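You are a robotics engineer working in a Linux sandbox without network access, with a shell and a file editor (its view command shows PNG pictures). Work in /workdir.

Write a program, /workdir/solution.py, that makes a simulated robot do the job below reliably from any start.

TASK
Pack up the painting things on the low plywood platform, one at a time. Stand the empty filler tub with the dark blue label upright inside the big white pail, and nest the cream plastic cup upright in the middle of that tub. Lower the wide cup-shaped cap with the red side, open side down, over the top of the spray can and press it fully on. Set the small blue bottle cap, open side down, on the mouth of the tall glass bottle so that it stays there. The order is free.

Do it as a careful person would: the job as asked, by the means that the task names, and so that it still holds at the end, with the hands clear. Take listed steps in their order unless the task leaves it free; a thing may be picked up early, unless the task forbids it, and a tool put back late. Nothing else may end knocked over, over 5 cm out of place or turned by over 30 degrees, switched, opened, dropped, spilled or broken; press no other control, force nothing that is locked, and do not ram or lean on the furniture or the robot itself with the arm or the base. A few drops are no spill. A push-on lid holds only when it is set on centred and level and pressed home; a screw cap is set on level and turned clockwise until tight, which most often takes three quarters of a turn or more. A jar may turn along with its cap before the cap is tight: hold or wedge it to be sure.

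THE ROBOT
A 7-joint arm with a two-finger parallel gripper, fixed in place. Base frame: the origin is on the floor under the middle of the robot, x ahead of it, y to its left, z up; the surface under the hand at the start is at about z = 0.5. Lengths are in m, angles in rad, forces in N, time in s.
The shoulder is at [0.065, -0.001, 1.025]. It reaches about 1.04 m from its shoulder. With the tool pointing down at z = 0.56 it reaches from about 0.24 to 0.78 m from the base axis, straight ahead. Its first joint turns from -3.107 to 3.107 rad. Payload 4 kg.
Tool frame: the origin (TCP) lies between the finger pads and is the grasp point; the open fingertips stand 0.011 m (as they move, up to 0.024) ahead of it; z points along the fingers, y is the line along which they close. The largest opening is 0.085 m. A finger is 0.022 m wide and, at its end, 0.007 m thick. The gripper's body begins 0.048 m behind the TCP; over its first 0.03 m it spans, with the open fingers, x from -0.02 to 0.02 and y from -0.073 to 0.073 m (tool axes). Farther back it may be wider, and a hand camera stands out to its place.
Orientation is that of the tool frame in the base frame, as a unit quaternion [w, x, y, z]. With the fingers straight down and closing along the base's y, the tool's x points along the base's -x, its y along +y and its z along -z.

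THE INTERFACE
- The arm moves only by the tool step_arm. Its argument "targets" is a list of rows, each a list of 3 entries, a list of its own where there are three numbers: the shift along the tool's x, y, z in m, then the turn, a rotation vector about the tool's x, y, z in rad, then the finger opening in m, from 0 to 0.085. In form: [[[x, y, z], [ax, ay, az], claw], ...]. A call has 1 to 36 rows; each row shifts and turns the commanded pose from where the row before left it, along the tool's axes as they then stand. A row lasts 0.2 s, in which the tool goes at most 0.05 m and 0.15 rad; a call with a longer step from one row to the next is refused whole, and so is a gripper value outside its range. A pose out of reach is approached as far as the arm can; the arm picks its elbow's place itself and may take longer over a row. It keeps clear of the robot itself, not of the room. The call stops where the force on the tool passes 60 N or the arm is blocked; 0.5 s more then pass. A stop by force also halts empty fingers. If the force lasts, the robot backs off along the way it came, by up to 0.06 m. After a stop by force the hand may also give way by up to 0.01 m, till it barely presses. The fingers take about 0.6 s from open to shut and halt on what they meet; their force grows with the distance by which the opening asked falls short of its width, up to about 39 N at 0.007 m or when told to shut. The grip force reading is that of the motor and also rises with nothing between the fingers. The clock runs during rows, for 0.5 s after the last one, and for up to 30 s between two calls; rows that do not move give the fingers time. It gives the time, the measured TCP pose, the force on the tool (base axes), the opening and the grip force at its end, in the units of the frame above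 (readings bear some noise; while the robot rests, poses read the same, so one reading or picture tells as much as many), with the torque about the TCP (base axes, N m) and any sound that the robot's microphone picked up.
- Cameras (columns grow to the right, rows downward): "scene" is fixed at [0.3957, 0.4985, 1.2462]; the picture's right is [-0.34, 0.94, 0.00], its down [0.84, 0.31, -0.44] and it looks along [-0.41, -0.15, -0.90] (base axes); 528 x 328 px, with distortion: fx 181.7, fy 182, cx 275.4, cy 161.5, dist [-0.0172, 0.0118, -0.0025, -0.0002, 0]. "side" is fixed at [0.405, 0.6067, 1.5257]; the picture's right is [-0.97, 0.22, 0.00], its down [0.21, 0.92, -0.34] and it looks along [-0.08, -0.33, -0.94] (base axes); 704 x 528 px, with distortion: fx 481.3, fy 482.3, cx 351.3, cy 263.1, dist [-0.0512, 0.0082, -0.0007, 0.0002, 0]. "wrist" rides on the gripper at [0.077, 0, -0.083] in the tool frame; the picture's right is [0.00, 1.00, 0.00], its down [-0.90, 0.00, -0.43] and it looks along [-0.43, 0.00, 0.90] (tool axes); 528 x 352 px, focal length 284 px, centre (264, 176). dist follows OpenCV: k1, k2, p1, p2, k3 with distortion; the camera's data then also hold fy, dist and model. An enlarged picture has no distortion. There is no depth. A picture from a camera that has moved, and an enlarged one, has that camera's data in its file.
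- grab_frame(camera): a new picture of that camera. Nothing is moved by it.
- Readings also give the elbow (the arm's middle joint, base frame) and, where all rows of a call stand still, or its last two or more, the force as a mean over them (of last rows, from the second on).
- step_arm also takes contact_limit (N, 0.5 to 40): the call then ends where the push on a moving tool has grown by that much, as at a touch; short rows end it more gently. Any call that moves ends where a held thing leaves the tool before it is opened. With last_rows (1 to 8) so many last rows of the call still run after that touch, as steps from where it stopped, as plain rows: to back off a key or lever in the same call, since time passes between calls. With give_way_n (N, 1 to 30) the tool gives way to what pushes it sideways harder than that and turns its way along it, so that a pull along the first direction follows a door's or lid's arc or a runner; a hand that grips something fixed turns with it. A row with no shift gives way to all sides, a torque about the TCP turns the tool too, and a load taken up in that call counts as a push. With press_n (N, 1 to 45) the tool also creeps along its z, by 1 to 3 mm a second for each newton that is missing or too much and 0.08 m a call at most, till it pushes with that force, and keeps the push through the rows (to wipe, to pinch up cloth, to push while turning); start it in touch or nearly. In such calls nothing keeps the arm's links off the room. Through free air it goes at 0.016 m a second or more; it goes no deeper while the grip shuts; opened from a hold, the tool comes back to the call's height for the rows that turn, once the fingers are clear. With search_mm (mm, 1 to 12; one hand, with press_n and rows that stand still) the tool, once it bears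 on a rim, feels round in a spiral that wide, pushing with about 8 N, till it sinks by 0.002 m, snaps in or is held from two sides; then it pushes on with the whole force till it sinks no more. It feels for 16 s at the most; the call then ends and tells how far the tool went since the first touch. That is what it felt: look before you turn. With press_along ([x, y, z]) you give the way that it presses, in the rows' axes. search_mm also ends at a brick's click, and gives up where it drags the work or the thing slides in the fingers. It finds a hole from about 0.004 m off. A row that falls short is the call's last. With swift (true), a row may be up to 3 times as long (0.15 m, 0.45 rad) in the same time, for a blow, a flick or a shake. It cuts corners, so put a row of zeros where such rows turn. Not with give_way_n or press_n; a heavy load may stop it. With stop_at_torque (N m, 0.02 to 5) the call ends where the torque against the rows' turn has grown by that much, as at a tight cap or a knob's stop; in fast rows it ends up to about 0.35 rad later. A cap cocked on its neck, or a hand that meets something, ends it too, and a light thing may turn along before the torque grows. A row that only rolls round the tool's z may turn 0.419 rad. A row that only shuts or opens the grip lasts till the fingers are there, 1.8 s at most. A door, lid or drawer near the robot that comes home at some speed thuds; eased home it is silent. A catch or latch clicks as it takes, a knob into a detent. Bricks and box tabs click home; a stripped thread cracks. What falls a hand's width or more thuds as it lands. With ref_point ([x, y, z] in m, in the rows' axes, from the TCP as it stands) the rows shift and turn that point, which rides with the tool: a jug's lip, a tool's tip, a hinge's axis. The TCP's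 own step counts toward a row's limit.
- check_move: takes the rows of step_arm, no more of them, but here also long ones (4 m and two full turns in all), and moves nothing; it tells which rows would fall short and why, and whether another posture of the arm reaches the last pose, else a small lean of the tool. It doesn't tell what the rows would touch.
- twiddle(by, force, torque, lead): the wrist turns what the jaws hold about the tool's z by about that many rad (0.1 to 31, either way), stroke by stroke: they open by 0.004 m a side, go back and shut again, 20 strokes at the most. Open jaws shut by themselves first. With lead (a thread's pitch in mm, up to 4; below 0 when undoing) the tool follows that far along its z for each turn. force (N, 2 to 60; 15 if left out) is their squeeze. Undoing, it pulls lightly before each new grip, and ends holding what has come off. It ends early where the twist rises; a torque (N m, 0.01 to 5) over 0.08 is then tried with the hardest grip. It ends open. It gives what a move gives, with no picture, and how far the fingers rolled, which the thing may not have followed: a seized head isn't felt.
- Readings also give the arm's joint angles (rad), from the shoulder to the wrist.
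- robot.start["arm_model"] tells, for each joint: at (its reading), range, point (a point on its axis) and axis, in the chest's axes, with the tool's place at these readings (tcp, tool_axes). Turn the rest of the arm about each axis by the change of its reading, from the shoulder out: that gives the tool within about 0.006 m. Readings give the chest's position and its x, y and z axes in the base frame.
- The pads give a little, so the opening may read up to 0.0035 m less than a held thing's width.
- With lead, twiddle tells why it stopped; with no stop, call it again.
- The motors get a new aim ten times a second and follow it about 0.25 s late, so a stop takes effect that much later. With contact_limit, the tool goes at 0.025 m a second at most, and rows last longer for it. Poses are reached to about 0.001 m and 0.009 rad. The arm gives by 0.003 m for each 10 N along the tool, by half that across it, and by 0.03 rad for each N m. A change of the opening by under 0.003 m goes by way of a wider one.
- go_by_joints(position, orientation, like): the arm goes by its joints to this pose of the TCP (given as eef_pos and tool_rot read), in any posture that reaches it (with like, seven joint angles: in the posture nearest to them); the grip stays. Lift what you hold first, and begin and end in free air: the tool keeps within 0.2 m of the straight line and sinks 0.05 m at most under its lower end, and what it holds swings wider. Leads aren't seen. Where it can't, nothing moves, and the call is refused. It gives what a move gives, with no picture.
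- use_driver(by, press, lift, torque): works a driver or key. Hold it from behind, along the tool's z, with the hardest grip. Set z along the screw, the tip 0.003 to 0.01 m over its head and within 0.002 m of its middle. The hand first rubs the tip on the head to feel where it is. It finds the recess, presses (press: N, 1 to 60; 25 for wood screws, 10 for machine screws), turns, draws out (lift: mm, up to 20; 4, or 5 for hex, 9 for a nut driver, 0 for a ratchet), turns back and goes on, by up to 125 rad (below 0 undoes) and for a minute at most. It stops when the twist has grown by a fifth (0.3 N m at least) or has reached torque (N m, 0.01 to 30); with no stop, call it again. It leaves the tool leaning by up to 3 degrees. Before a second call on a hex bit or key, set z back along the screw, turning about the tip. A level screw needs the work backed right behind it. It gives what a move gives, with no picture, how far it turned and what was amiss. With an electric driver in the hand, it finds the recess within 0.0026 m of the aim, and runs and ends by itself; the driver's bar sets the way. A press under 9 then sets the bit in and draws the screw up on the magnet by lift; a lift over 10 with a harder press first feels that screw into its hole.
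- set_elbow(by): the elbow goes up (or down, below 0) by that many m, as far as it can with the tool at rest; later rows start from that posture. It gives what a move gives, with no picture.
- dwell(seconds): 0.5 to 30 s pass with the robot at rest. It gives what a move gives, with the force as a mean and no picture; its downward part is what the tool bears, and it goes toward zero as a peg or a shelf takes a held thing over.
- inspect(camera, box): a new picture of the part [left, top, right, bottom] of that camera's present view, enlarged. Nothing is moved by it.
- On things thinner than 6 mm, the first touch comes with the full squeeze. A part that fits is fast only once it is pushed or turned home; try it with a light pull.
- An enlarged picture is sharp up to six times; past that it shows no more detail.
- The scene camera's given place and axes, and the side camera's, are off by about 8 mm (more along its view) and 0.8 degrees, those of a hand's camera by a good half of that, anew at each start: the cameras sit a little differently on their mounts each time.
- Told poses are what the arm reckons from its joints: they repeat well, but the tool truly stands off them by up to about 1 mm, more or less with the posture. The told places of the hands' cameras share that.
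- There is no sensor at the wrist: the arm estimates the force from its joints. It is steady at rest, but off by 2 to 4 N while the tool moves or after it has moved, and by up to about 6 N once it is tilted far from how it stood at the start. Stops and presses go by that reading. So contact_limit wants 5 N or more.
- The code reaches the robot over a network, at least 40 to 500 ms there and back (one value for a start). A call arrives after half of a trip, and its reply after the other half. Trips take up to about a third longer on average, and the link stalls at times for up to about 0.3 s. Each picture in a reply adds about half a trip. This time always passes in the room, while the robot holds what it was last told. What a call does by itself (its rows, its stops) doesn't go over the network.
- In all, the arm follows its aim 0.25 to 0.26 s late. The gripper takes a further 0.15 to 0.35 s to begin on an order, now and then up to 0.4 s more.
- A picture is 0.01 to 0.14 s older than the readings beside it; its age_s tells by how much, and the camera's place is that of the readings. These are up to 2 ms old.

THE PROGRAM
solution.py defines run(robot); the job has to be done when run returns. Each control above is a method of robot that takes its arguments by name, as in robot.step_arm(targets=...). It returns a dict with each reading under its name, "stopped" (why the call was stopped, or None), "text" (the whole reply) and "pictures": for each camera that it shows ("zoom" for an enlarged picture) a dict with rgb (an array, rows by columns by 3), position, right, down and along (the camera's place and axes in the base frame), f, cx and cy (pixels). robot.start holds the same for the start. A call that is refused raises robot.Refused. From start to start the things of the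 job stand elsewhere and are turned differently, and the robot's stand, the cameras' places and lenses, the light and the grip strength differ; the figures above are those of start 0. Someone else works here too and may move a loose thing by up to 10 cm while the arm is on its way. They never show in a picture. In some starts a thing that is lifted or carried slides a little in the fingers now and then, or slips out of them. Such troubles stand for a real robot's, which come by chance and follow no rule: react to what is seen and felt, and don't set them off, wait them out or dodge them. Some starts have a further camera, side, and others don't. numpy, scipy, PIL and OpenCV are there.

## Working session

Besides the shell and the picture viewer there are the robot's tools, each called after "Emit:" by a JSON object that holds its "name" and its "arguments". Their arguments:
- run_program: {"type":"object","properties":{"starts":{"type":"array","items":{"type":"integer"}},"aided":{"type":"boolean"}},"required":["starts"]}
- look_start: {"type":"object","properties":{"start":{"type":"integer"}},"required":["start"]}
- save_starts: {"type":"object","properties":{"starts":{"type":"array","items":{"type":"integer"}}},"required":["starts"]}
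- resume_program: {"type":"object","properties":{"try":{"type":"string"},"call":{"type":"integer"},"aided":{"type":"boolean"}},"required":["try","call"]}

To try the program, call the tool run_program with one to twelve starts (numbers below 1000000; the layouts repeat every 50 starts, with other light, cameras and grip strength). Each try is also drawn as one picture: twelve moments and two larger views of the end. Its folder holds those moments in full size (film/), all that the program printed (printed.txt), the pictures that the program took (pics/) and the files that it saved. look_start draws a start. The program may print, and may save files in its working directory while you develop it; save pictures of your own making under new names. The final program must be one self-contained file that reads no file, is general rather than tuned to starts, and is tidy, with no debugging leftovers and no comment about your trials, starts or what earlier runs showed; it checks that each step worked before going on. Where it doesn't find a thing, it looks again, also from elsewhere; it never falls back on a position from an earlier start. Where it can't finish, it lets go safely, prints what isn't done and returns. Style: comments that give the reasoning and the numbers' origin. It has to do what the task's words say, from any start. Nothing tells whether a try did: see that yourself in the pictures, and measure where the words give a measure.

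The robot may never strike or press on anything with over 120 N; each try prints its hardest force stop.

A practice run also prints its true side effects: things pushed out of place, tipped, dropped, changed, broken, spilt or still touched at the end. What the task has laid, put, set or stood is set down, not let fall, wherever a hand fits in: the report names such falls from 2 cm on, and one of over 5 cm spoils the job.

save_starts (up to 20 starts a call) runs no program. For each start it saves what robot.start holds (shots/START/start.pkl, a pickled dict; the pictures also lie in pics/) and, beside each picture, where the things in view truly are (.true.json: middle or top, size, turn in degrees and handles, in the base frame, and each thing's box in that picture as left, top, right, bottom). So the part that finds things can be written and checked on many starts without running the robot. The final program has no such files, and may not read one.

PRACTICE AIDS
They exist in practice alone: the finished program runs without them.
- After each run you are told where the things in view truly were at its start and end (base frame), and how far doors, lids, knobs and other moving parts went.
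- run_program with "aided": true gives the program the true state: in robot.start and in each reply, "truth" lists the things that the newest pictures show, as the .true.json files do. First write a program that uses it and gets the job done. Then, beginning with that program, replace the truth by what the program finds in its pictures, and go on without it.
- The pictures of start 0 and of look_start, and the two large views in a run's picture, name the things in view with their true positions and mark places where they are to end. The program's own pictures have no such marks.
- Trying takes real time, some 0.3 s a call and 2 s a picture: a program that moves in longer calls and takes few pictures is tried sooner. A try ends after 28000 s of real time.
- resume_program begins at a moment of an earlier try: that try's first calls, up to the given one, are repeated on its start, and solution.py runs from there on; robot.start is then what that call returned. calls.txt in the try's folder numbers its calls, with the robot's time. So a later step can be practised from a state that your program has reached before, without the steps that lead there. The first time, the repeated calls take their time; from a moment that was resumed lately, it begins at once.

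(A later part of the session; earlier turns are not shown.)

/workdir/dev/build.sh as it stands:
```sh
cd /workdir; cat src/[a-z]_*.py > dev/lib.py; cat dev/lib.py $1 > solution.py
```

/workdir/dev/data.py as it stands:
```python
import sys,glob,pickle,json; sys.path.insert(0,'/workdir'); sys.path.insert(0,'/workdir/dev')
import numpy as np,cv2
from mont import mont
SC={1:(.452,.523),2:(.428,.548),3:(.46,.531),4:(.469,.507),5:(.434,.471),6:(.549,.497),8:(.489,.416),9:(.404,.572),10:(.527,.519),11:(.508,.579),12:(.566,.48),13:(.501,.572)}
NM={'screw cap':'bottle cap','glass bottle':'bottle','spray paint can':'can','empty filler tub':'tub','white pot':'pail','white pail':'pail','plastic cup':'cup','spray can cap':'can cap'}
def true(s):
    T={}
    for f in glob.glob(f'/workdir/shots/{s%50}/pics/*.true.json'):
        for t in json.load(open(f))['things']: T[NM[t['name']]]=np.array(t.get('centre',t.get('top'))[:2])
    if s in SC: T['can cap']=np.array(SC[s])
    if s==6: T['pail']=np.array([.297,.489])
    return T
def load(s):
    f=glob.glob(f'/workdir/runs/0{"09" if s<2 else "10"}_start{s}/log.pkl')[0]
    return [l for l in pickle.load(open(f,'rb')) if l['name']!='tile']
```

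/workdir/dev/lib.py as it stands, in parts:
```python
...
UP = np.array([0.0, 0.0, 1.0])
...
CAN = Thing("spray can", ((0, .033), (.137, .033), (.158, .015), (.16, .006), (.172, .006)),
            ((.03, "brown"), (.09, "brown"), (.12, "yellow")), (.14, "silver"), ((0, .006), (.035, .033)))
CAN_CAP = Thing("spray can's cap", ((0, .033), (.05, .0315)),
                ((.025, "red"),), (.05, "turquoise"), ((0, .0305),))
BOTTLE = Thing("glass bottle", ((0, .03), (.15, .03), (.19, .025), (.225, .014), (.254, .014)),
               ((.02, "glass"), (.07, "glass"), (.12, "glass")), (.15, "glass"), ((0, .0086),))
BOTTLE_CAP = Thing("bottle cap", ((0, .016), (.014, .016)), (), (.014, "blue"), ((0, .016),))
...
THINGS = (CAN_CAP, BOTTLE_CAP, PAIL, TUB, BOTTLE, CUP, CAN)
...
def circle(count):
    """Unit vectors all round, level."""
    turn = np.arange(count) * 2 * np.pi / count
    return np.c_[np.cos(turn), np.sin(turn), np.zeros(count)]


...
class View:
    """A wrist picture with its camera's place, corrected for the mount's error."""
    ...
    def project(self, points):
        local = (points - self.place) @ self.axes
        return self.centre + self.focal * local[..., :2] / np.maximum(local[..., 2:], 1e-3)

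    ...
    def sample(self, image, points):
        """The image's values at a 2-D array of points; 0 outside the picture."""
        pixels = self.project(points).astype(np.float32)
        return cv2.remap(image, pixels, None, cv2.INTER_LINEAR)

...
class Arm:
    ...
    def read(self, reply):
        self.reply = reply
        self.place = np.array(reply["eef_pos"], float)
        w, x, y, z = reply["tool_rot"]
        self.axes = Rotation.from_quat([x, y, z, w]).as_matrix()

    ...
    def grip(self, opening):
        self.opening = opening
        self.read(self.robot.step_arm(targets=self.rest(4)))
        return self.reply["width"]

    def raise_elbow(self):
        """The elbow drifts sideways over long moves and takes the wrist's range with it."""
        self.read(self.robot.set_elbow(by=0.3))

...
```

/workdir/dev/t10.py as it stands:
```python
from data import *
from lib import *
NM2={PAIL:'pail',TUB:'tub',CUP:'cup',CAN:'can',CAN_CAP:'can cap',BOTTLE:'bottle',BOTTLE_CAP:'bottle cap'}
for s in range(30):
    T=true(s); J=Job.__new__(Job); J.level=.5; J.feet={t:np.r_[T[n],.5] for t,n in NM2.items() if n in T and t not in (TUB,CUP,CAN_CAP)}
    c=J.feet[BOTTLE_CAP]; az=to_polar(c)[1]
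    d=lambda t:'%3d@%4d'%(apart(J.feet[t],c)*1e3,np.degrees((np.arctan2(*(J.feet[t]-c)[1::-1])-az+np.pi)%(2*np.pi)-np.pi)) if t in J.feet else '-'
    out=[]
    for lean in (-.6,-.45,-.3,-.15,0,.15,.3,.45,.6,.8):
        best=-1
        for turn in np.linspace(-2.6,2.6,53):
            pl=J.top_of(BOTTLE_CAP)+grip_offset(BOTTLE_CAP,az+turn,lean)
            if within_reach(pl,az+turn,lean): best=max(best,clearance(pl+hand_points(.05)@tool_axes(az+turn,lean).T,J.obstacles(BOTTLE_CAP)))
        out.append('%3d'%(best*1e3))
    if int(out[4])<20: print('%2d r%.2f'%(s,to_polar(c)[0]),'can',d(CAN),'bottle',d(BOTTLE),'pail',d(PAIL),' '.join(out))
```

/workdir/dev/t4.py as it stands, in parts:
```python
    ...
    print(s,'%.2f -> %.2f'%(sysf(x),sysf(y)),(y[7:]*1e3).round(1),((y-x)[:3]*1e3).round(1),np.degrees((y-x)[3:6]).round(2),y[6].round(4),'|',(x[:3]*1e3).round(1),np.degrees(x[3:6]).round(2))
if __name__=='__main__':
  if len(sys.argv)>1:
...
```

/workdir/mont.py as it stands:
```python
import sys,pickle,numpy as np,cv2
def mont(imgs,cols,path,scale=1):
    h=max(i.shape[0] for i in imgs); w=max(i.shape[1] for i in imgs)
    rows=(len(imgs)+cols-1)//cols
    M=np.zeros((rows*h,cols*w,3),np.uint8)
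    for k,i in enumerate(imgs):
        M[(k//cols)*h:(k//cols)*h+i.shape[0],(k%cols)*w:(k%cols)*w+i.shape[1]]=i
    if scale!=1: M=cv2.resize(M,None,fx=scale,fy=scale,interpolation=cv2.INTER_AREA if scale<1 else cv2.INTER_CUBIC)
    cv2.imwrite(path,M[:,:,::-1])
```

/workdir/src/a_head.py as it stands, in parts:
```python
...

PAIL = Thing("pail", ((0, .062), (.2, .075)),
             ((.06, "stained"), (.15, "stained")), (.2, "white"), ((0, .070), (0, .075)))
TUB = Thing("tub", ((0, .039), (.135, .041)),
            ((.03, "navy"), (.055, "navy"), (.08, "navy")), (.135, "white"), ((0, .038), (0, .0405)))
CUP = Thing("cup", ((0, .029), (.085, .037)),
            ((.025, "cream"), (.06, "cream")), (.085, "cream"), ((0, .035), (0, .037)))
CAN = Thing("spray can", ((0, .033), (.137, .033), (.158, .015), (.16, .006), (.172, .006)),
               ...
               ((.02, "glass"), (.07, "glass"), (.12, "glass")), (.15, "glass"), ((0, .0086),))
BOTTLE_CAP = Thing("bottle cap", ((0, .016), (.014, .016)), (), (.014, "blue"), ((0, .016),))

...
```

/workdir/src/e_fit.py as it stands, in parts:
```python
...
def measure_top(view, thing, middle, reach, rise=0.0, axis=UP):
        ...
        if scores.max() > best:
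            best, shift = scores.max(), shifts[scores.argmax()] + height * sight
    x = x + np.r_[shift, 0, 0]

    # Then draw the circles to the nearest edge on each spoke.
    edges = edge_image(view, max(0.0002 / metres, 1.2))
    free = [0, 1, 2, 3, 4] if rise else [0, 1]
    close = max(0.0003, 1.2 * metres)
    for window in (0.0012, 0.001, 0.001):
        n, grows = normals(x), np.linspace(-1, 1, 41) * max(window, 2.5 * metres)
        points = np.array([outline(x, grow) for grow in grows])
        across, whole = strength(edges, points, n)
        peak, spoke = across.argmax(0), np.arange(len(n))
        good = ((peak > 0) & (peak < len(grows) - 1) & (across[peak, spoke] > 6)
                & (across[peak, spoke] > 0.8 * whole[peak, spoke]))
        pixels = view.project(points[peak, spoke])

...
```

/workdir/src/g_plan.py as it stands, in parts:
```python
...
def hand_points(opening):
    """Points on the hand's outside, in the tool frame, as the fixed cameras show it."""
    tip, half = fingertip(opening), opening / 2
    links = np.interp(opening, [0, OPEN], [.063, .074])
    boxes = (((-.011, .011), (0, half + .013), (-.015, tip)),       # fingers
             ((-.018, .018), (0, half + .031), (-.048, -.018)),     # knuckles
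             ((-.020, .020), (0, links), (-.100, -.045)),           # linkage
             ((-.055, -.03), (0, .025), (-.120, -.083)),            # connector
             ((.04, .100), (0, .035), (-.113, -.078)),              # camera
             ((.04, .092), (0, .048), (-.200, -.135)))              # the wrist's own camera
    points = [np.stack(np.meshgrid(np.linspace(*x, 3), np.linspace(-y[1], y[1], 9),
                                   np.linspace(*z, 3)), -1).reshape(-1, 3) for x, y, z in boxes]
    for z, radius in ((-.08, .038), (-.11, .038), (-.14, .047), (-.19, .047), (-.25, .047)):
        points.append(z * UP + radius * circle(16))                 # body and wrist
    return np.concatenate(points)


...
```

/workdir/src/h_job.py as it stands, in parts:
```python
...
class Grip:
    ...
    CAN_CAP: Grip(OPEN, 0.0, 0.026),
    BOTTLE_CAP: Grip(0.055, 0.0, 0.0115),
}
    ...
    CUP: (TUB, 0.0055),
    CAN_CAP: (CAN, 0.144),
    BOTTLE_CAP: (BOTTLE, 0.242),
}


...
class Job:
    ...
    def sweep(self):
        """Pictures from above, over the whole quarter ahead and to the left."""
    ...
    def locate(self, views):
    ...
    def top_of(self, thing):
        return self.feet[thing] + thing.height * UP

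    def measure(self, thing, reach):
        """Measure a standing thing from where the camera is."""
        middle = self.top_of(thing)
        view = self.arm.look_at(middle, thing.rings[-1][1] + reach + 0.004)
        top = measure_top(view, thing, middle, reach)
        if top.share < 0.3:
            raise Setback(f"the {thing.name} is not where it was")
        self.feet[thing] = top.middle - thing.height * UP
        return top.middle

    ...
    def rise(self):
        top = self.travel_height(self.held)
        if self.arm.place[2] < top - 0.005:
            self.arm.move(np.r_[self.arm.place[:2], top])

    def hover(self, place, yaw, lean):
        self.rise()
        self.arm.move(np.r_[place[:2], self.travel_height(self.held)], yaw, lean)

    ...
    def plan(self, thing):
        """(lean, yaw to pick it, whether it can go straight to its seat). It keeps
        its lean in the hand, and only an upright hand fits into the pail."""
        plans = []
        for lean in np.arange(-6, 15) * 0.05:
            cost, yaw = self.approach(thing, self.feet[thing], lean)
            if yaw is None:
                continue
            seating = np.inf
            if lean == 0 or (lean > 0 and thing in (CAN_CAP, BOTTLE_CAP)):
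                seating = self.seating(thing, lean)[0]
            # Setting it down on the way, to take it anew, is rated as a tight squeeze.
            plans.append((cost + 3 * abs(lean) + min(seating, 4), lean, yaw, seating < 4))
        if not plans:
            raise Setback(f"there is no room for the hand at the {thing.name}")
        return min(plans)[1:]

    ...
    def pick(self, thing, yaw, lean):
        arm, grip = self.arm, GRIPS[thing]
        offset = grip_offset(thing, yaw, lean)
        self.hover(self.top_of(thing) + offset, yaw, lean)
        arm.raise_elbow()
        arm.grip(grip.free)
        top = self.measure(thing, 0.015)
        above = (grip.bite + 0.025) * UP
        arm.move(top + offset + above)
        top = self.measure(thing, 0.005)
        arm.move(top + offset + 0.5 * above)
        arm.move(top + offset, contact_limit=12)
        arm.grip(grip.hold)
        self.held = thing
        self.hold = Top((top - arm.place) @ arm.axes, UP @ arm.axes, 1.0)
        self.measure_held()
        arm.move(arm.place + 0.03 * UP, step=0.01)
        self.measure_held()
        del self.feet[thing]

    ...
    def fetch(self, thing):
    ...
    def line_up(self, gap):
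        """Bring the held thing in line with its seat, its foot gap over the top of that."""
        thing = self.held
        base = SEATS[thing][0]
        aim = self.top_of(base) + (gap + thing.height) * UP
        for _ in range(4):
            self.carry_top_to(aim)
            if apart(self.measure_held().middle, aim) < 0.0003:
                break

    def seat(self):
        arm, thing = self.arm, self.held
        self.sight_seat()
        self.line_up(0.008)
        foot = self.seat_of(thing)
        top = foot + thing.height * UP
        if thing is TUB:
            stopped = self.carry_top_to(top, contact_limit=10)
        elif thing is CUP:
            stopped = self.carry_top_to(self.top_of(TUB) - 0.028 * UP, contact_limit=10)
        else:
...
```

View /workdir/v/a.png

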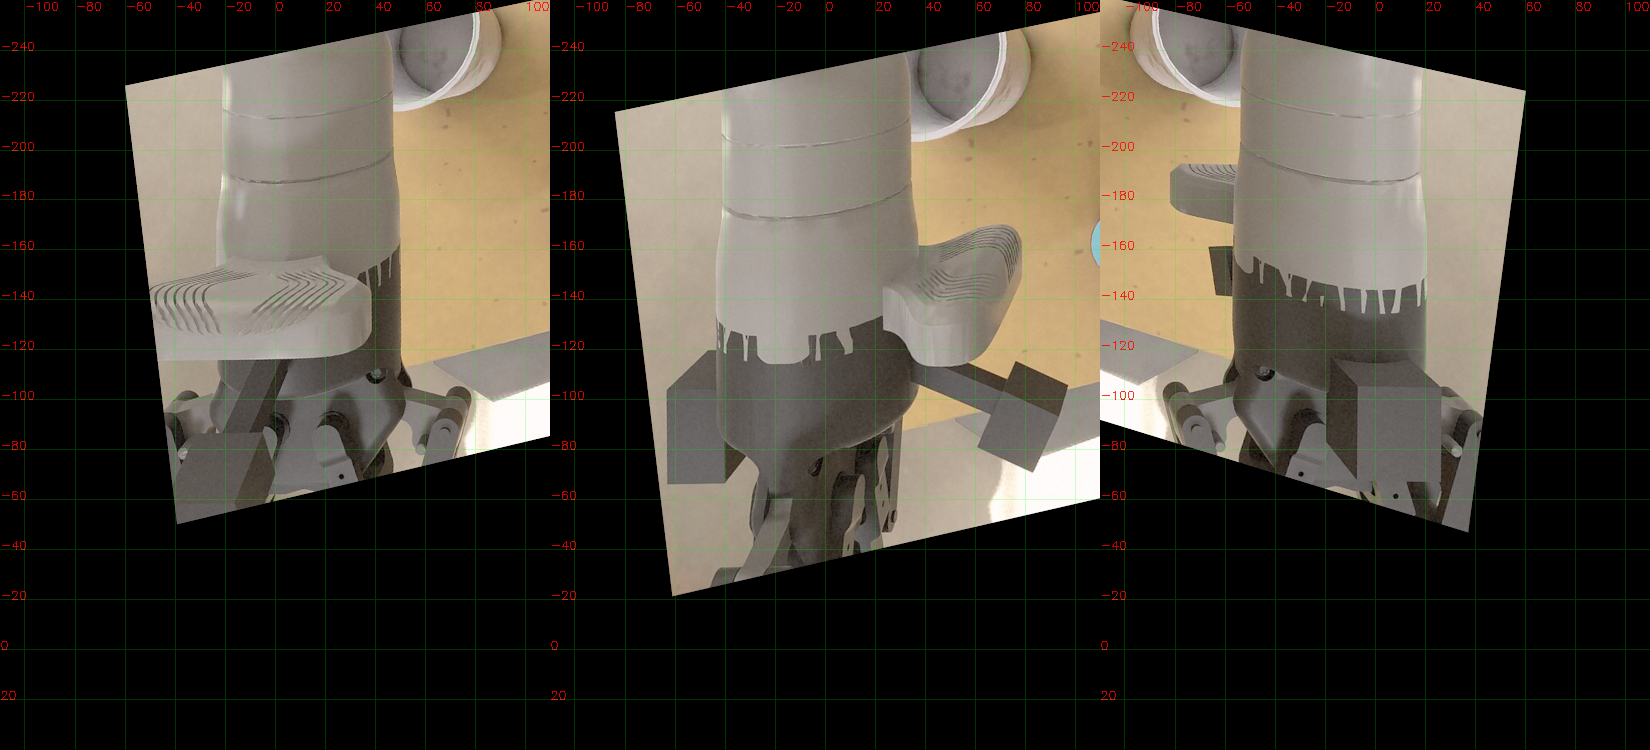

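```bash
cd /workdir && python3 - <<'E'
p='src/g_plan.py'; s=open(p).read()
a=s.index("             ((-.055"); b=s.index("    points = [np.stack")
s=s[:a]+'''             ((-.058, -.03), (0, .018), (-.125, -.080)),            # connector
             ((.065, .100), (0, .016), (-.113, -.075)),             # camera
             ((.035, .065), (0, .009), (-.122, -.098)),             # its bracket
             ((.035, .080), (0, .047), (-.165, -.135)))             # the wrist's own camera
'''+s[b:]
s=s.replace('''    for z, radius in ((-.08, .038), (-.11, .038), (-.14, .047), (-.19, .047), (-.25, .047)):
        points.append(z * UP + radius * circle(16))                 # body and wrist
''','''    points += [z * UP + 0.039 * circle(16) for z in np.arange(-.095, -.3, -.03)]    # body, wrist
''')
open(p,'w').write(s)
E
sh dev/build.sh; sed -i 's/hand_points(.05)/hand_points(.045)/' dev/t10.py; python3 dev/t10.py
```

```text
 2 r0.56 can  77@ -53 bottle  90@  28 pail 224@ 122   0   0  13   0   0   0   5  10  16  19
 3 r0.58 can  97@ 176 bottle 189@  77 pail 428@ 117  24  31  37  23  17  19  26  28  22  19
 4 r0.58 can  81@ 121 bottle 228@ 130 pail 452@ 117  35  36  22  10   5   6  11  14  21  30
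 7 r0.59 can 150@ 139 bottle  95@  68 pail 363@ 107  53  53  38  24  18   8  16  29  35  54
 9 r0.55 can  90@ 110 bottle 188@ 113 pail 407@ 113  46  45  31  18  10  14  18  23  30  46
12 r0.66 can  78@-172 bottle 151@  87 pail 278@ 141   0   0   0   5   3   4   0   0   0   0
13 r0.63 can 196@ 139 bottle  88@  84 pail 441@ 123  46  46  31  18  13   4   8  22  28  47
14 r0.59 can  82@ 160 bottle 221@  60 pail 274@ 108  14  22  23  10   6   8  14  15  16  12
16 r0.69 can 165@ 166 bottle 242@ 131 pail 454@ 142  66  64  64  63 -1000  65  64  65  64  63
19 r0.49 can  76@-153 bottle 209@ 115 pail 357@ 115  31  31  16   5   1   3   9  10  18  23
20 r0.54 can  79@ -75 bottle 145@  32 pail 332@ 111  35  34  20   7   4   5  11  13  20  29
21 r0.51 can  84@-160 bottle 123@ 109 pail 304@ 119  20  34  24  11   6   9  15  17  18   3
22 r0.49 can  86@ -21 bottle 170@  62 pail 258@ 121  19  30  26  13   9  11  17  19  26  42
26 r0.54 can  97@ 133 bottle 190@  77 pail 408@ 127  53  53  38  24  16  21  24  30  37  45
27 r0.54 can  76@  89 bottle 146@  42 pail 348@ 110  32  32  17   6   1   5   9  10  18  32
28 r0.54 can  80@  -2 bottle 120@  89 pail 293@ 121  23  23  16   8   4   8  11  13  21  36
29 r0.45 can 231@ 122 bottle  89@  66 pail 468@ 112  47  47  32  19  13   5  10  24  28  48
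```

```bash
cd /workdir && python3 - <<'E'
p='src/h_job.py'; s=open(p).read()
s=s.replace('''    CAN_CAP: (CAN, 0.144),
    BOTTLE_CAP: (BOTTLE, 0.242),
''','''    BOTTLE_CAP: (BOTTLE, 0.242),
    CAN_CAP: (CAN, 0.144),
''')
s=s.replace("Grip(0.055, 0.0, 0.0115)","Grip(0.046, 0.0, 0.0115)")
s=s.replace("np.arange(-6, 15) * 0.05","np.arange(-9, 15) * 0.05")
s=s.replace("if lean == 0 or (lean > 0 and thing","if lean == 0 or (0 < lean < 0.31 and thing")
s=s.replace("min(seating, 4), lean, yaw, seating < 4","min(seating, 2.5), lean, yaw, seating < 2.5")
s=s.replace("self.hover(self.top_of(thing) + offset, yaw, lean)\n        arm.raise_elbow()","self.hover(self.top_of(thing) + offset, yaw, max(lean, 0))\n        arm.raise_elbow()")
s=s.replace("        above = (grip.bite","        self.hover(top + offset, yaw, lean)\n        above = (grip.bite")
open(p,'w').write(s)
E
cat > dev/wrap.py <<'E'


# ---- development logging
import pickle, traceback, time as _time
_LOG=[]; _JOB=[]
_NM={'pail':'white p','tub':'tub','cup':'plastic cup','spray can':'spray paint can',"spray can's cap":'spray can cap','glass bottle':'glass bottle','bottle cap':'screw cap'}
_mt=measure_top
def measure_top(view,thing,middle,reach,*a,**k):
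    t=_mt(view,thing,middle,reach,*a,**k); J=_JOB[0]; arm=J.arm
    tr=[x for x in (arm.robot.truth or []) if _NM[thing.name] in x['name']]
    tr=tr[0] if tr else None
    _LOG.append(dict(pic={k:v for k,v in view.picture.items()},mount=arm.mount,name=thing.name,args=(middle,reach)+a,kw=k,top=(t.middle,t.axis,t.share),truth=tr,place=arm.place,axes=arm.axes,level=J.level,held=J.held and J.held.name))
    e=''
    if tr and 'centre' in tr: e='true err %s tilt %s'%(((t.middle-t.axis*thing.height/2-tr['centre'])*1e3).round(1),tr.get('tilt'))
    elif tr: e='true err %s'%((t.middle-tr['top'])[:2]*1e3).round(1)
    print('  #%d %s%s d%s tilt %.1f sh %.2f'%(len(_LOG)-1,thing.name,'*' if a else '',((t.middle-middle)*1e3).round(1),np.degrees(t.tilt),t.share),e)
    return t
class _Spy:
    def __init__(s,r): s.r=r; s.start=r.start; s.truth=None; s.Refused=r.Refused; s.n=0
    def __getattr__(s,n):
        def f(**k):
            d=getattr(s.r,n)(**k); s.n+=1
            if d.get('truth'): s.truth=d['truth']
            h=[l for l in d.get('text','').splitlines() if 'heard' in l]
            if d.get('stopped') or h: print('  call',s.n,n,'stopped:',d.get('stopped'),h,d.get('eef_pos'),d.get('wrist_force'),d.get('width'))
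            return d
        return f
def _trace(name):
    f=getattr(Job,name)
    def g(s,*a,**k):
        print('>',name,*[getattr(x,'name',np.round(x,3) if isinstance(x,(float,np.ndarray)) else x) for x in a],'call',s.arm.robot.n)
        return f(s,*a,**k)
    setattr(Job,name,g)
for _n in ('pick','set_aside','seat','let_go','sweep'): _trace(_n)
def run(robot):
    J=Job(_Spy(robot)); _JOB.append(J)
    try: J.run()
    except Exception: print(traceback.format_exc()[-600:])
    print('mount',(J.arm.mount[:3]*1e3).round(1),np.degrees(J.arm.mount[3:]).round(2),'level',round(J.level,4))
    pickle.dump(_LOG,open('log.pkl','wb'))
E
sh dev/build.sh dev/wrap.py
```

```text
(no output)
```

Emit:
{"name": "run_program", "arguments": {"starts": [5], "aided": true}}

```text
start 5: the program ran to its end; ended at 177 s after 94 calls; force stops 0; side effects: none; picture: runs/013_start5/film.png
truly, at the start (base frame, m): screw cap middle [0.561, 0.188, 0.507], turned -45.0 degrees; glass bottle middle [0.408, 0.275, 0.627], turned 51.0 degrees; spray paint can middle [0.58, 0.329, 0.586], turned 85.0 degrees; empty filler tub middle [0.662, 0.22, 0.567], turned 171.0 degrees; white pot top [0.197, 0.415, 0.504], turned 154.0 degrees; plastic cup middle [0.675, 0.003, 0.542], turned -179.0 degrees
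truly, at the end (base frame, m): screw cap middle [0.561, 0.188, 0.507], turned -45.0 degrees; glass bottle middle [0.408, 0.275, 0.627], turned 51.0 degrees; spray paint can middle [0.58, 0.329, 0.586], turned 85.0 degrees; empty filler tub middle [0.195, 0.413, 0.571], turned -135.0 degrees; white pot top [0.197, 0.415, 0.504], turned 154.0 degrees; plastic cup middle [0.196, 0.412, 0.552], turned -109.0 degrees; spray can cap middle [0.434, 0.471, 0.525], turned -45.0 degrees; chalk block middle [0.802, 0.517, 0.506], turned 5.0 degrees; white pail middle [0.197, 0.415, 0.6], turned 154.0 degrees
  0.5] tilt 1.1 sh 0.63 true err [-0.1 -0.1  2.5] tilt 0
> let_go [0.196 0.417 0.504] call 49
  #12 tub d[-2.  -0.6  0. ] tilt 0.0 sh 0.42 true err [-0.5  0.8  0.8] tilt 0
> pick cup -0.002 0.0 call 52
  #13 cup d[-3.1  4.1  0. ] tilt 0.0 sh 0.64 true err [-0.7 -0.3  0.8] tilt 0
  #14 cup d[0.3 1.2 0. ] tilt 0.0 sh 0.50 true err [-0.4  0.9  0.8] tilt 0
  #15 cup* d[1.9 0.9 3.8] tilt 2.5 sh 0.63 true err [ 2.9 -0.4  3.7] tilt 1
  #16 cup* d[-0.3 -0.1 -0. ] tilt 2.4 sh 0.54 true err [3.3 0.6 3.2] tilt 1
> seat call 66
  #17 tub d[ 0.7 -1.6  0. ] tilt 0.0 sh 0.50 true err [ 0.2 -0.8  0.8] tilt 0
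  #18 tub d[ 0.8 -0.7  0. ] tilt 0.0 sh 0.58 true err [ 1.  -1.5  0.8] tilt 0
  #19 cup* d[0.9 1.1 2.2] tilt 0.8 sh 0.58 true err [0.1 3.4 5.9] tilt 1
  #20 cup* d[ 0.  -0.3  1. ] tilt 3.3 sh 0.47 true err [2.1 1.6 6.9] tilt 1
  #21 cup* d[-1.4 -1.5 -3. ] tilt 4.2 sh 0.49 true err [ 1.2 -0.7  4.1] tilt 1
  #22 cup* d[ 1.6 -1.1  1.5] tilt 2.4 sh 0.46 true err [2.4 0.1 5.2] tilt 1
  #23 cup* d[-0.9  2.1  0.1] tilt 4.5 sh 0.52 true err [1.8 0.9 5.2] tilt 1
  call 82 step_arm stopped: stopped in row 6: the force on the tool changed by as much as was asked; the commanded pose now lies on the row's line, as far along as the tool got [] [0.1956, 0.4131, 0.6216] [1.8, -0.9, 2.1] 0.0471
seat cup stopped in row 6: the force on the tool changed by as much as was asked; the commanded pose now lies on the row's line, as far along as the tool got [1.8, -0.9, 2.1] []
  #24 cup* d[1.4 2.9 2.3] tilt 3.4 sh 0.34 true err [3.  6.3 7.8] tilt 1
> let_go [0.195 0.415 0.51 ] call 83
  #25 cup d[ 2.1 -5.1  0. ] tilt 0.0 sh 0.30 true err [ 1.1 -2.6  0.3] tilt 1
> pick bottle cap 0.359 0.0 call 86
  #26 bottle cap d[1.4 2.6 0. ] tilt 0.0 sh 0.36 true err [1.1 0.5 0.3] tilt 0
  #27 bottle cap d[-0.7 -0.9  0. ] tilt 0.0 sh 0.23 true err [ 0.4 -0.4  0.3] tilt 0
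Traceback (most recent call last):
  File "solution.py", line 890, in run
    try: J.run()
         ~~~~~^^
  File "solution.py", line 847, in run
    self.fetch(thing)
    ~~~~~~~~~~^^^^^^^
  File "solution.py", line 799, in fetch
    self.pick(thing, yaw, lean)
    ~~~~~~~~~^^^^^^^^^^^^^^^^^^
  File "solution.py", line 885, in g
    return f(s,*a,**k)
  File "solution.py", line 754, in pick
    top = self.measure(thing, 0.005)
  File "solution.py", line 676, in measure
    raise Setback(f"the {thing.name} is not where it was")
<run_path>.Setback: the bottle cap is not where it was

mount [-8.5  0.2 -7.3] [ 0.28 -0.24  0.14] level 0.5003
```

```bash
cd /workdir && cat > dev/view.py <<'E'
from data import *
from lib import *
TH={t.name:t for t in THINGS}
def last(s=None):
    return sorted(glob.glob('runs/*_start%s'%('*' if s is None else s)))[-1]
def draw(l,top=None,th=None,size=400,marks=True,gamma=.7):
    v=View(l['pic'],l['mount']); th=th or TH[l['name']]; mid,ax,sh=top or l['top']
    R=Rotation.from_rotvec(np.cross(UP,ax))
    allp=np.concatenate([v.project(mid+R.apply(r*circle(36)-d*UP)) for d,r in th.rings])
    c=(allp.max(0)+allp.min(0))/2; h=max(np.ptp(allp,axis=0).max()*.62,10); k=size/2/h
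    im=cv2.warpAffine(v.rgb,np.array([[k,0,size/2-k*c[0]],[0,k,size/2-k*c[1]]]),(size,size),flags=cv2.INTER_CUBIC)
    im=(255*(im.clip(0,255)/255)**gamma).astype(np.uint8)
    if marks:
        for p in (allp-c)*k+size/2: cv2.circle(im,tuple(int(round(x)) for x in p),1,(0,255,0),-1)
    cv2.putText(im,'%s %.2f'%(l.get('i',''),sh),(4,14),0,.5,(255,0,0),1)
    return im
def log(d):
    L=pickle.load(open(d+'/log.pkl','rb'))
    for i,l in enumerate(L): l['i']=i
    return L
if __name__=='__main__':
    d=glob.glob('runs/'+sys.argv[1]+'*')[0]; L=log(d)
    idx=[int(x) for x in sys.argv[2:]] or range(len(L))
    mont([draw(L[i]) for i in idx],4,'v/a.png')
E
head -20 runs/013_start5/printed.txt | cut -c1-200; python3 dev/view.py 013 0 1 2 4 6 12 13 14 16 17 24 25 26 27
```

```text
> sweep call 0
> pick tub 0.349 0.0 call 19
  #0 tub d[-1.4  2.1  0. ] tilt 0.0 sh 0.88 true err [-0.1 -0.2  0.8] tilt 0
  #1 tub d[-0.2  0.2  0. ] tilt 0.0 sh 0.54 true err [-0.3 -0.   0.8] tilt 0
  #2 tub* d[2.7 2.5 3.6] tilt 1.7 sh 0.67 true err [3.9 1.1 3.5] tilt 0
  #3 tub* d[-1.6 -2.3 -1.9] tilt 0.8 sh 0.56 true err [1.3 0.  1.8] tilt 0
> seat call 32
  #4 pail d[-5.   4.7  0. ] tilt 0.0 sh 0.48 true err [-1.9  1.9]
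  #5 pail d[0.5 0.4 0. ] tilt 0.0 sh 0.46 true err [-1.4  2.4]
  #6 tub* d[-0.2  2.9  2.9] tilt 1.1 sh 0.63 true err [0.5 4.8 4.5] tilt 0
  #7 tub* d[ 0.1  0.4 -0. ] tilt 1.0 sh 0.63 true err [1.2 4.8 4.9] tilt 0
  #8 tub* d[ 0.2 -2.3 -2.6] tilt 0.8 sh 0.63 true err [0.8 0.6 2.4] tilt 0
  #9 tub* d[ 0.7 -0.5 -0.2] tilt 1.4 sh 0.62 true err [-0.1 -0.3  2.2] tilt 0
  #10 tub* d[0.  0.3 0. ] tilt 1.7 sh 0.59 true err [-0.2  0.6  2.1] tilt 0
seat tub None [0.0, 1.5, 1.3] []
  #11 tub* d[-1.   0.1  0.5] tilt 1.1 sh 0.63 true err [-0.1 -0.1  2.5] tilt 0
> let_go [0.196 0.417 0.504] call 49
  #12 tub d[-2.  -0.6  0. ] tilt 0.0 sh 0.42 true err [-0.5  0.8  0.8] tilt 0
> pick cup -0.002 0.0 call 52
  #13 cup d[-3.1  4.1  0. ] tilt 0.0 sh 0.64 true err [-0.7 -0.3  0.8] tilt 0
```

View /workdir/v/a.png

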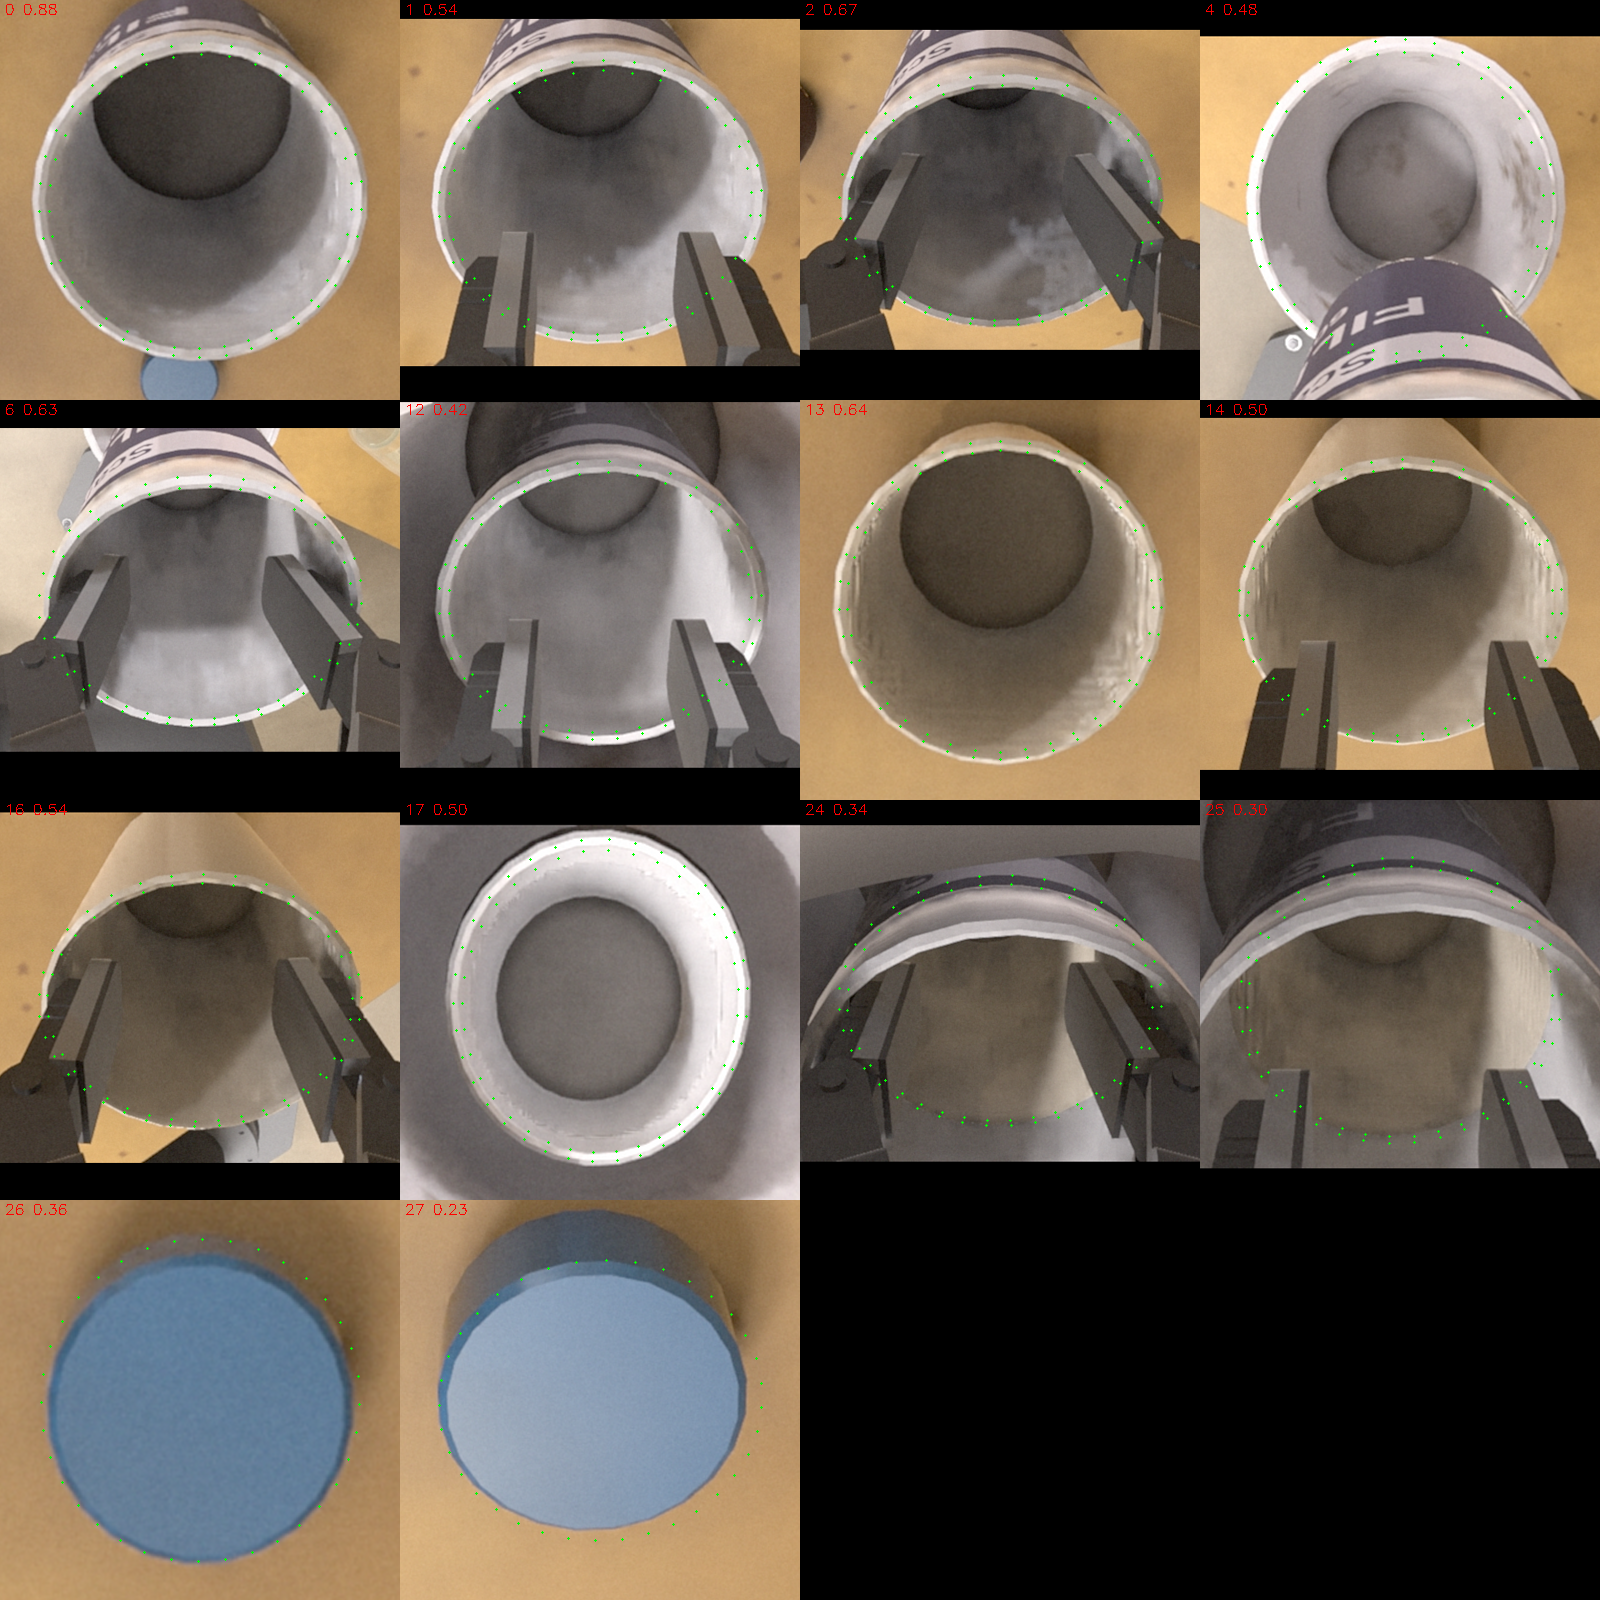

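```bash
cd /workdir && cat > dev/polar.py <<'E'
from view import *
def unwrap(l,mid=None,r0=None,r1=None,W=540,H=240,gamma=.8):
    v=View(l['pic'],l['mount']); th=TH[l['name']]
    if mid is None: mid=l['top'][0]
    R=th.rings[-1][1] if th is not CAN else .006
    r0=R-.008 if r0 is None else r0; r1=R+.006 if r1 is None else r1
    rr=np.linspace(r1,r0,H); P=mid+rr[:,None,None]*circle(W)[None]
    im=v.sample(v.rgb,P); im=(255*(im.clip(0,255)/255)**gamma).astype(np.uint8)
    for r in np.arange(np.ceil(r0*1e3),r1*1e3):
        y=int(round((r1-r/1e3)/(r1-r0)*(H-1))); im[y,::12]=(0,255,0); cv2.putText(im,'%d'%r,(0,y+3),0,.3,(255,0,0))
    cv2.putText(im,'%s %s'%(l['i'],l['name']),(30,14),0,.5,(255,0,0),1)
    return im
if __name__=='__main__':
    d=glob.glob('runs/'+sys.argv[1]+'*')[0]; L=log(d); ims=[]
    for i in map(int,sys.argv[2:]):
        l=L[i]; t=l['truth']; th=TH[l['name']]; mid=None
        if t and 'centre' in t: mid=np.r_[t['centre'][:2],l['top'][0][2]-.0003]
        elif t: mid=np.r_[t['top'][:2],.7]
        ims.append(unwrap(l,mid))
    mont(ims,3,'v/a.png')
E
python3 dev/polar.py 013 0 1 12 17 18 4 13 14 5 26 27; python3 -c "
import json,glob
for f in glob.glob('/workdir/shots/5/pics/*side*.true.json'):
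    for t in json.load(open(f))['things']: print({k:v for k,v in t.items() if k!='box'})
"
```

```text
{'name': 'screw cap', 'centre': [0.561, 0.188, 0.507], 'size': [0.032, 0.032, 0.014], 'yaw': -45.0, 'tilt': 0, 'foot_top_z': [0.5, 0.514]}
{'name': 'glass bottle', 'centre': [0.408, 0.275, 0.627], 'size': [0.061, 0.06, 0.254], 'yaw': 51.0, 'tilt': 0, 'foot_top_z': [0.5, 0.754]}
{'name': 'spray paint can', 'centre': [0.58, 0.329, 0.586], 'size': [0.066, 0.066, 0.172], 'yaw': 85.0, 'tilt': 0, 'foot_top_z': [0.5, 0.672]}
{'name': 'empty filler tub', 'centre': [0.662, 0.22, 0.567], 'size': [0.084, 0.082, 0.135], 'yaw': 171.0, 'tilt': 0, 'foot_top_z': [0.5, 0.635]}
{'name': 'white pot', 'top': [0.197, 0.415, 0.504], 'size': [0.089, 0.089], 'yaw': 154.0}
{'name': 'plastic cup', 'centre': [0.675, 0.003, 0.542], 'size': [0.076, 0.074, 0.085], 'yaw': -179.0, 'tilt': 0, 'foot_top_z': [0.5, 0.585]}
```

View /workdir/v/a.png

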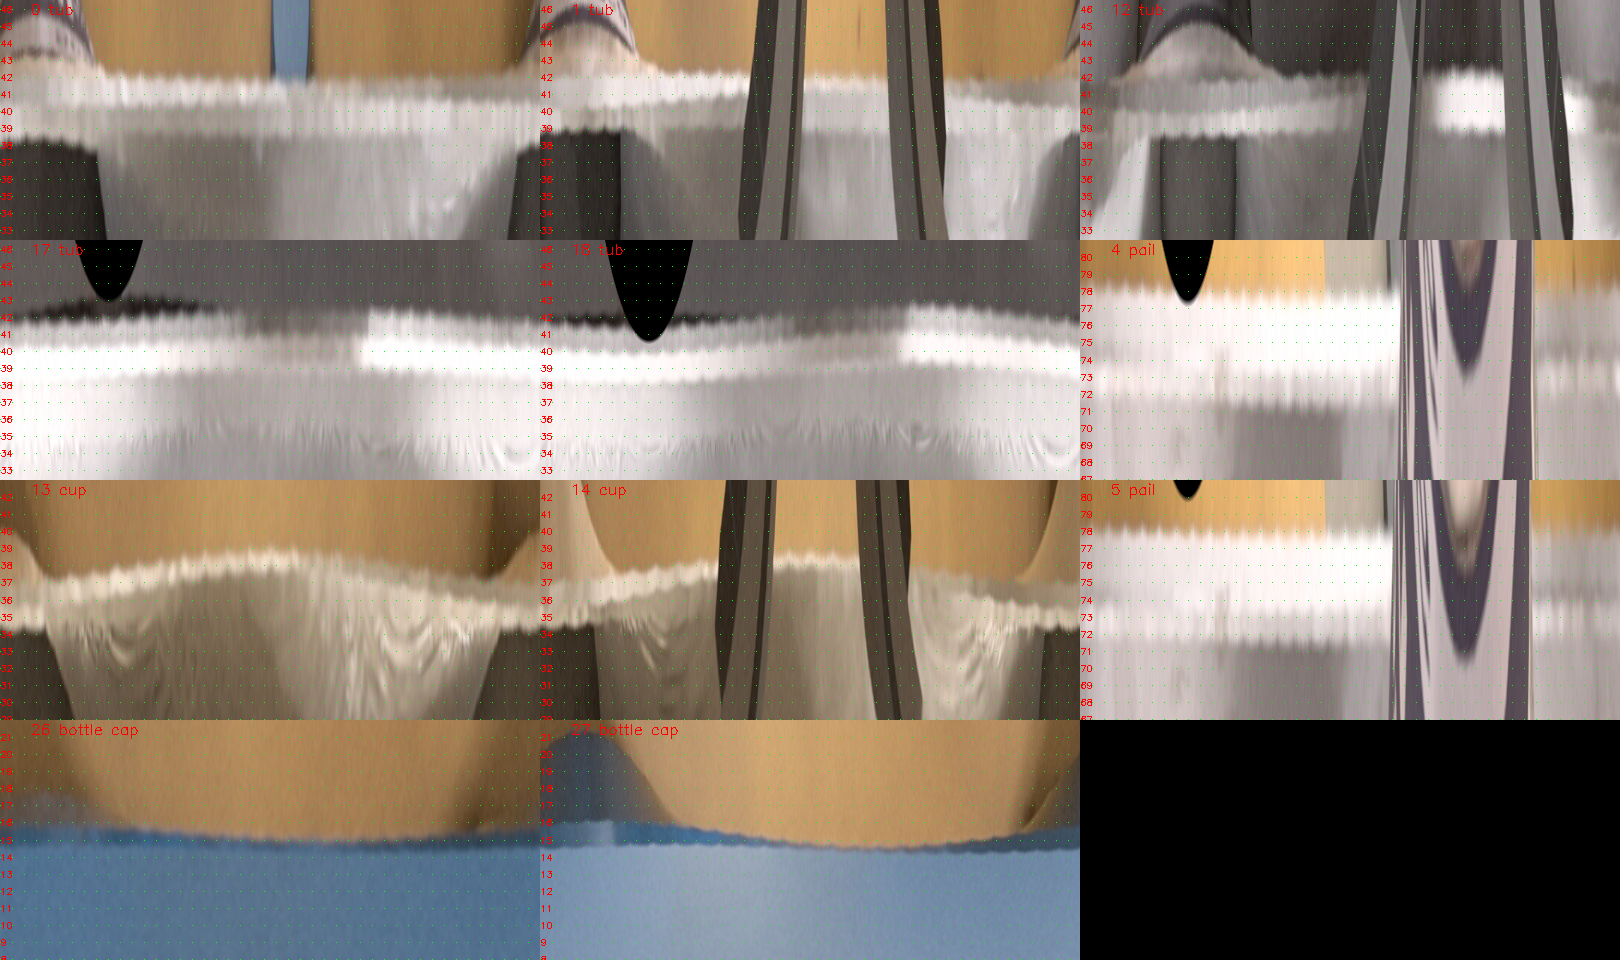

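```bash
cd /workdir && python3 - <<'E'
p='src/a_head.py'; s=open(p).read()
s=s.replace("((0, .070), (0, .075))","((.001, .0715), (0, .0777))").replace("((0, .038), (0, .0405))","((0, .0387), (.001, .0419))").replace("((0, .035), (0, .037))","((0, .0361), (0, .0373))").replace("((0, .016),)","((0, .0145), (.001, .0155))")
s=s.replace("((0, .062), (.2, .075))","((0, .062), (.19, .074), (.2, .078))").replace("(.135, .041)","(.135, .042)")
open(p,'w').write(s)
p='src/e_fit.py'; s=open(p).read()
s=s.replace("(0.0012, 0.001, 0.001)","(0.0012, 0.0006, 0.0005)")
open(p,'w').write(s)
p='src/h_job.py'; s=open(p).read()
s=s.replace("top.share < 0.3","top.share < 0.1")
open(p,'w').write(s)
E
sh dev/build.sh dev/wrap.py
```

```text
(no output)
```

Emit:
{"name": "run_program", "arguments": {"starts": [5], "aided": true}}

```text
start 5: the program ran to its end; ended at 60 s after 26 calls; force stops 0; side effects: none; picture: runs/014_start5/film.png
truly, at the start (base frame, m): screw cap middle [0.561, 0.188, 0.507], turned -45.0 degrees; glass bottle middle [0.408, 0.275, 0.627], turned 51.0 degrees; spray paint can middle [0.58, 0.329, 0.586], turned 85.0 degrees; empty filler tub middle [0.662, 0.22, 0.567], turned 171.0 degrees; white pot top [0.197, 0.415, 0.504], turned 154.0 degrees; plastic cup middle [0.675, 0.003, 0.542], turned -179.0 degrees
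truly, at the end (base frame, m): screw cap middle [0.561, 0.188, 0.507], turned -45.0 degrees; glass bottle middle [0.408, 0.275, 0.627], turned 51.0 degrees; spray paint can middle [0.58, 0.329, 0.586], turned 85.0 degrees; empty filler tub middle [0.625, 0.137, 0.567], turned 168.0 degrees; white pot top [0.197, 0.415, 0.504], turned 154.0 degrees; plastic cup middle [0.675, 0.003, 0.542], turned -179.0 degrees; spray can cap middle [0.434, 0.471, 0.525], turned -45.0 degrees; chalk block middle [0.802, 0.517, 0.506], turned 5.0 degrees
> sweep call 0
> pick tub 0.348 0.0 call 19
  #0 tub d[-0.3  3.4  0. ] tilt 0.0 sh 0.79 true err [-0.1  0.2  0.8] tilt 0
  #1 tub d[ -0.1 -10.    0. ] tilt 0.0 sh 0.04 true err [36.8 73.2  0.8] tilt 0
Traceback (most recent call last):
  File "solution.py", line 890, in run
    try: J.run()
         ~~~~~^^
  File "solution.py", line 847, in run
    self.fetch(thing)
    ~~~~~~~~~~^^^^^^^
  File "solution.py", line 799, in fetch
    self.pick(thing, yaw, lean)
    ~~~~~~~~~^^^^^^^^^^^^^^^^^^
  File "solution.py", line 885, in g
    return f(s,*a,**k)
  File "solution.py", line 754, in pick
    top = self.measure(thing, 0.005)
  File "solution.py", line 676, in measure
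    raise Setback(f"the {thing.name} is not where it was")
<run_path>.Setback: the tub is not where it was

mount [-8.6  0.1 -7.3] [ 0.27 -0.23  0.14] level 0.5003
```

```bash
cd /workdir && head -32 runs/014_start5/printed.txt | cut -c1-150
```

```text
> sweep call 0
> pick tub 0.348 0.0 call 19
  #0 tub d[-0.3  3.4  0. ] tilt 0.0 sh 0.79 true err [-0.1  0.2  0.8] tilt 0
  #1 tub d[ -0.1 -10.    0. ] tilt 0.0 sh 0.04 true err [36.8 73.2  0.8] tilt 0
Traceback (most recent call last):
  File "solution.py", line 890, in run
    try: J.run()
         ~~~~~^^
  File "solution.py", line 847, in run
    self.fetch(thing)
    ~~~~~~~~~~^^^^^^^
  File "solution.py", line 799, in fetch
    self.pick(thing, yaw, lean)
    ~~~~~~~~~^^^^^^^^^^^^^^^^^^
  File "solution.py", line 885, in g
    return f(s,*a,**k)
  File "solution.py", line 754, in pick
    top = self.measure(thing, 0.005)
  File "solution.py", line 676, in measure
    raise Setback(f"the {thing.name} is not where it was")
<run_path>.Setback: the tub is not where it was

mount [-8.6  0.1 -7.3] [ 0.27 -0.23  0.14] level 0.5003
```

```bash
cd /workdir && python3 - <<'E'
p='src/h_job.py'; s=open(p).read()
s=s.replace('''            self.fetch(thing)
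            self.seat()
        self.rise()
''','''            for _ in range(4):
                try:
                    if not self.held:
                        self.fetch(thing)
                    self.seat()
                    break
                except Setback as trouble:
                    print(f"{thing.name}: {trouble}")
                    if thing in self.placed:
                        break
                    if self.held:
                        raise
                    self.locate(self.sweep())
        self.rise()
''')
open(p,'w').write(s)
E
sh dev/build.sh dev/wrap.py
```

```text
(no output)
```

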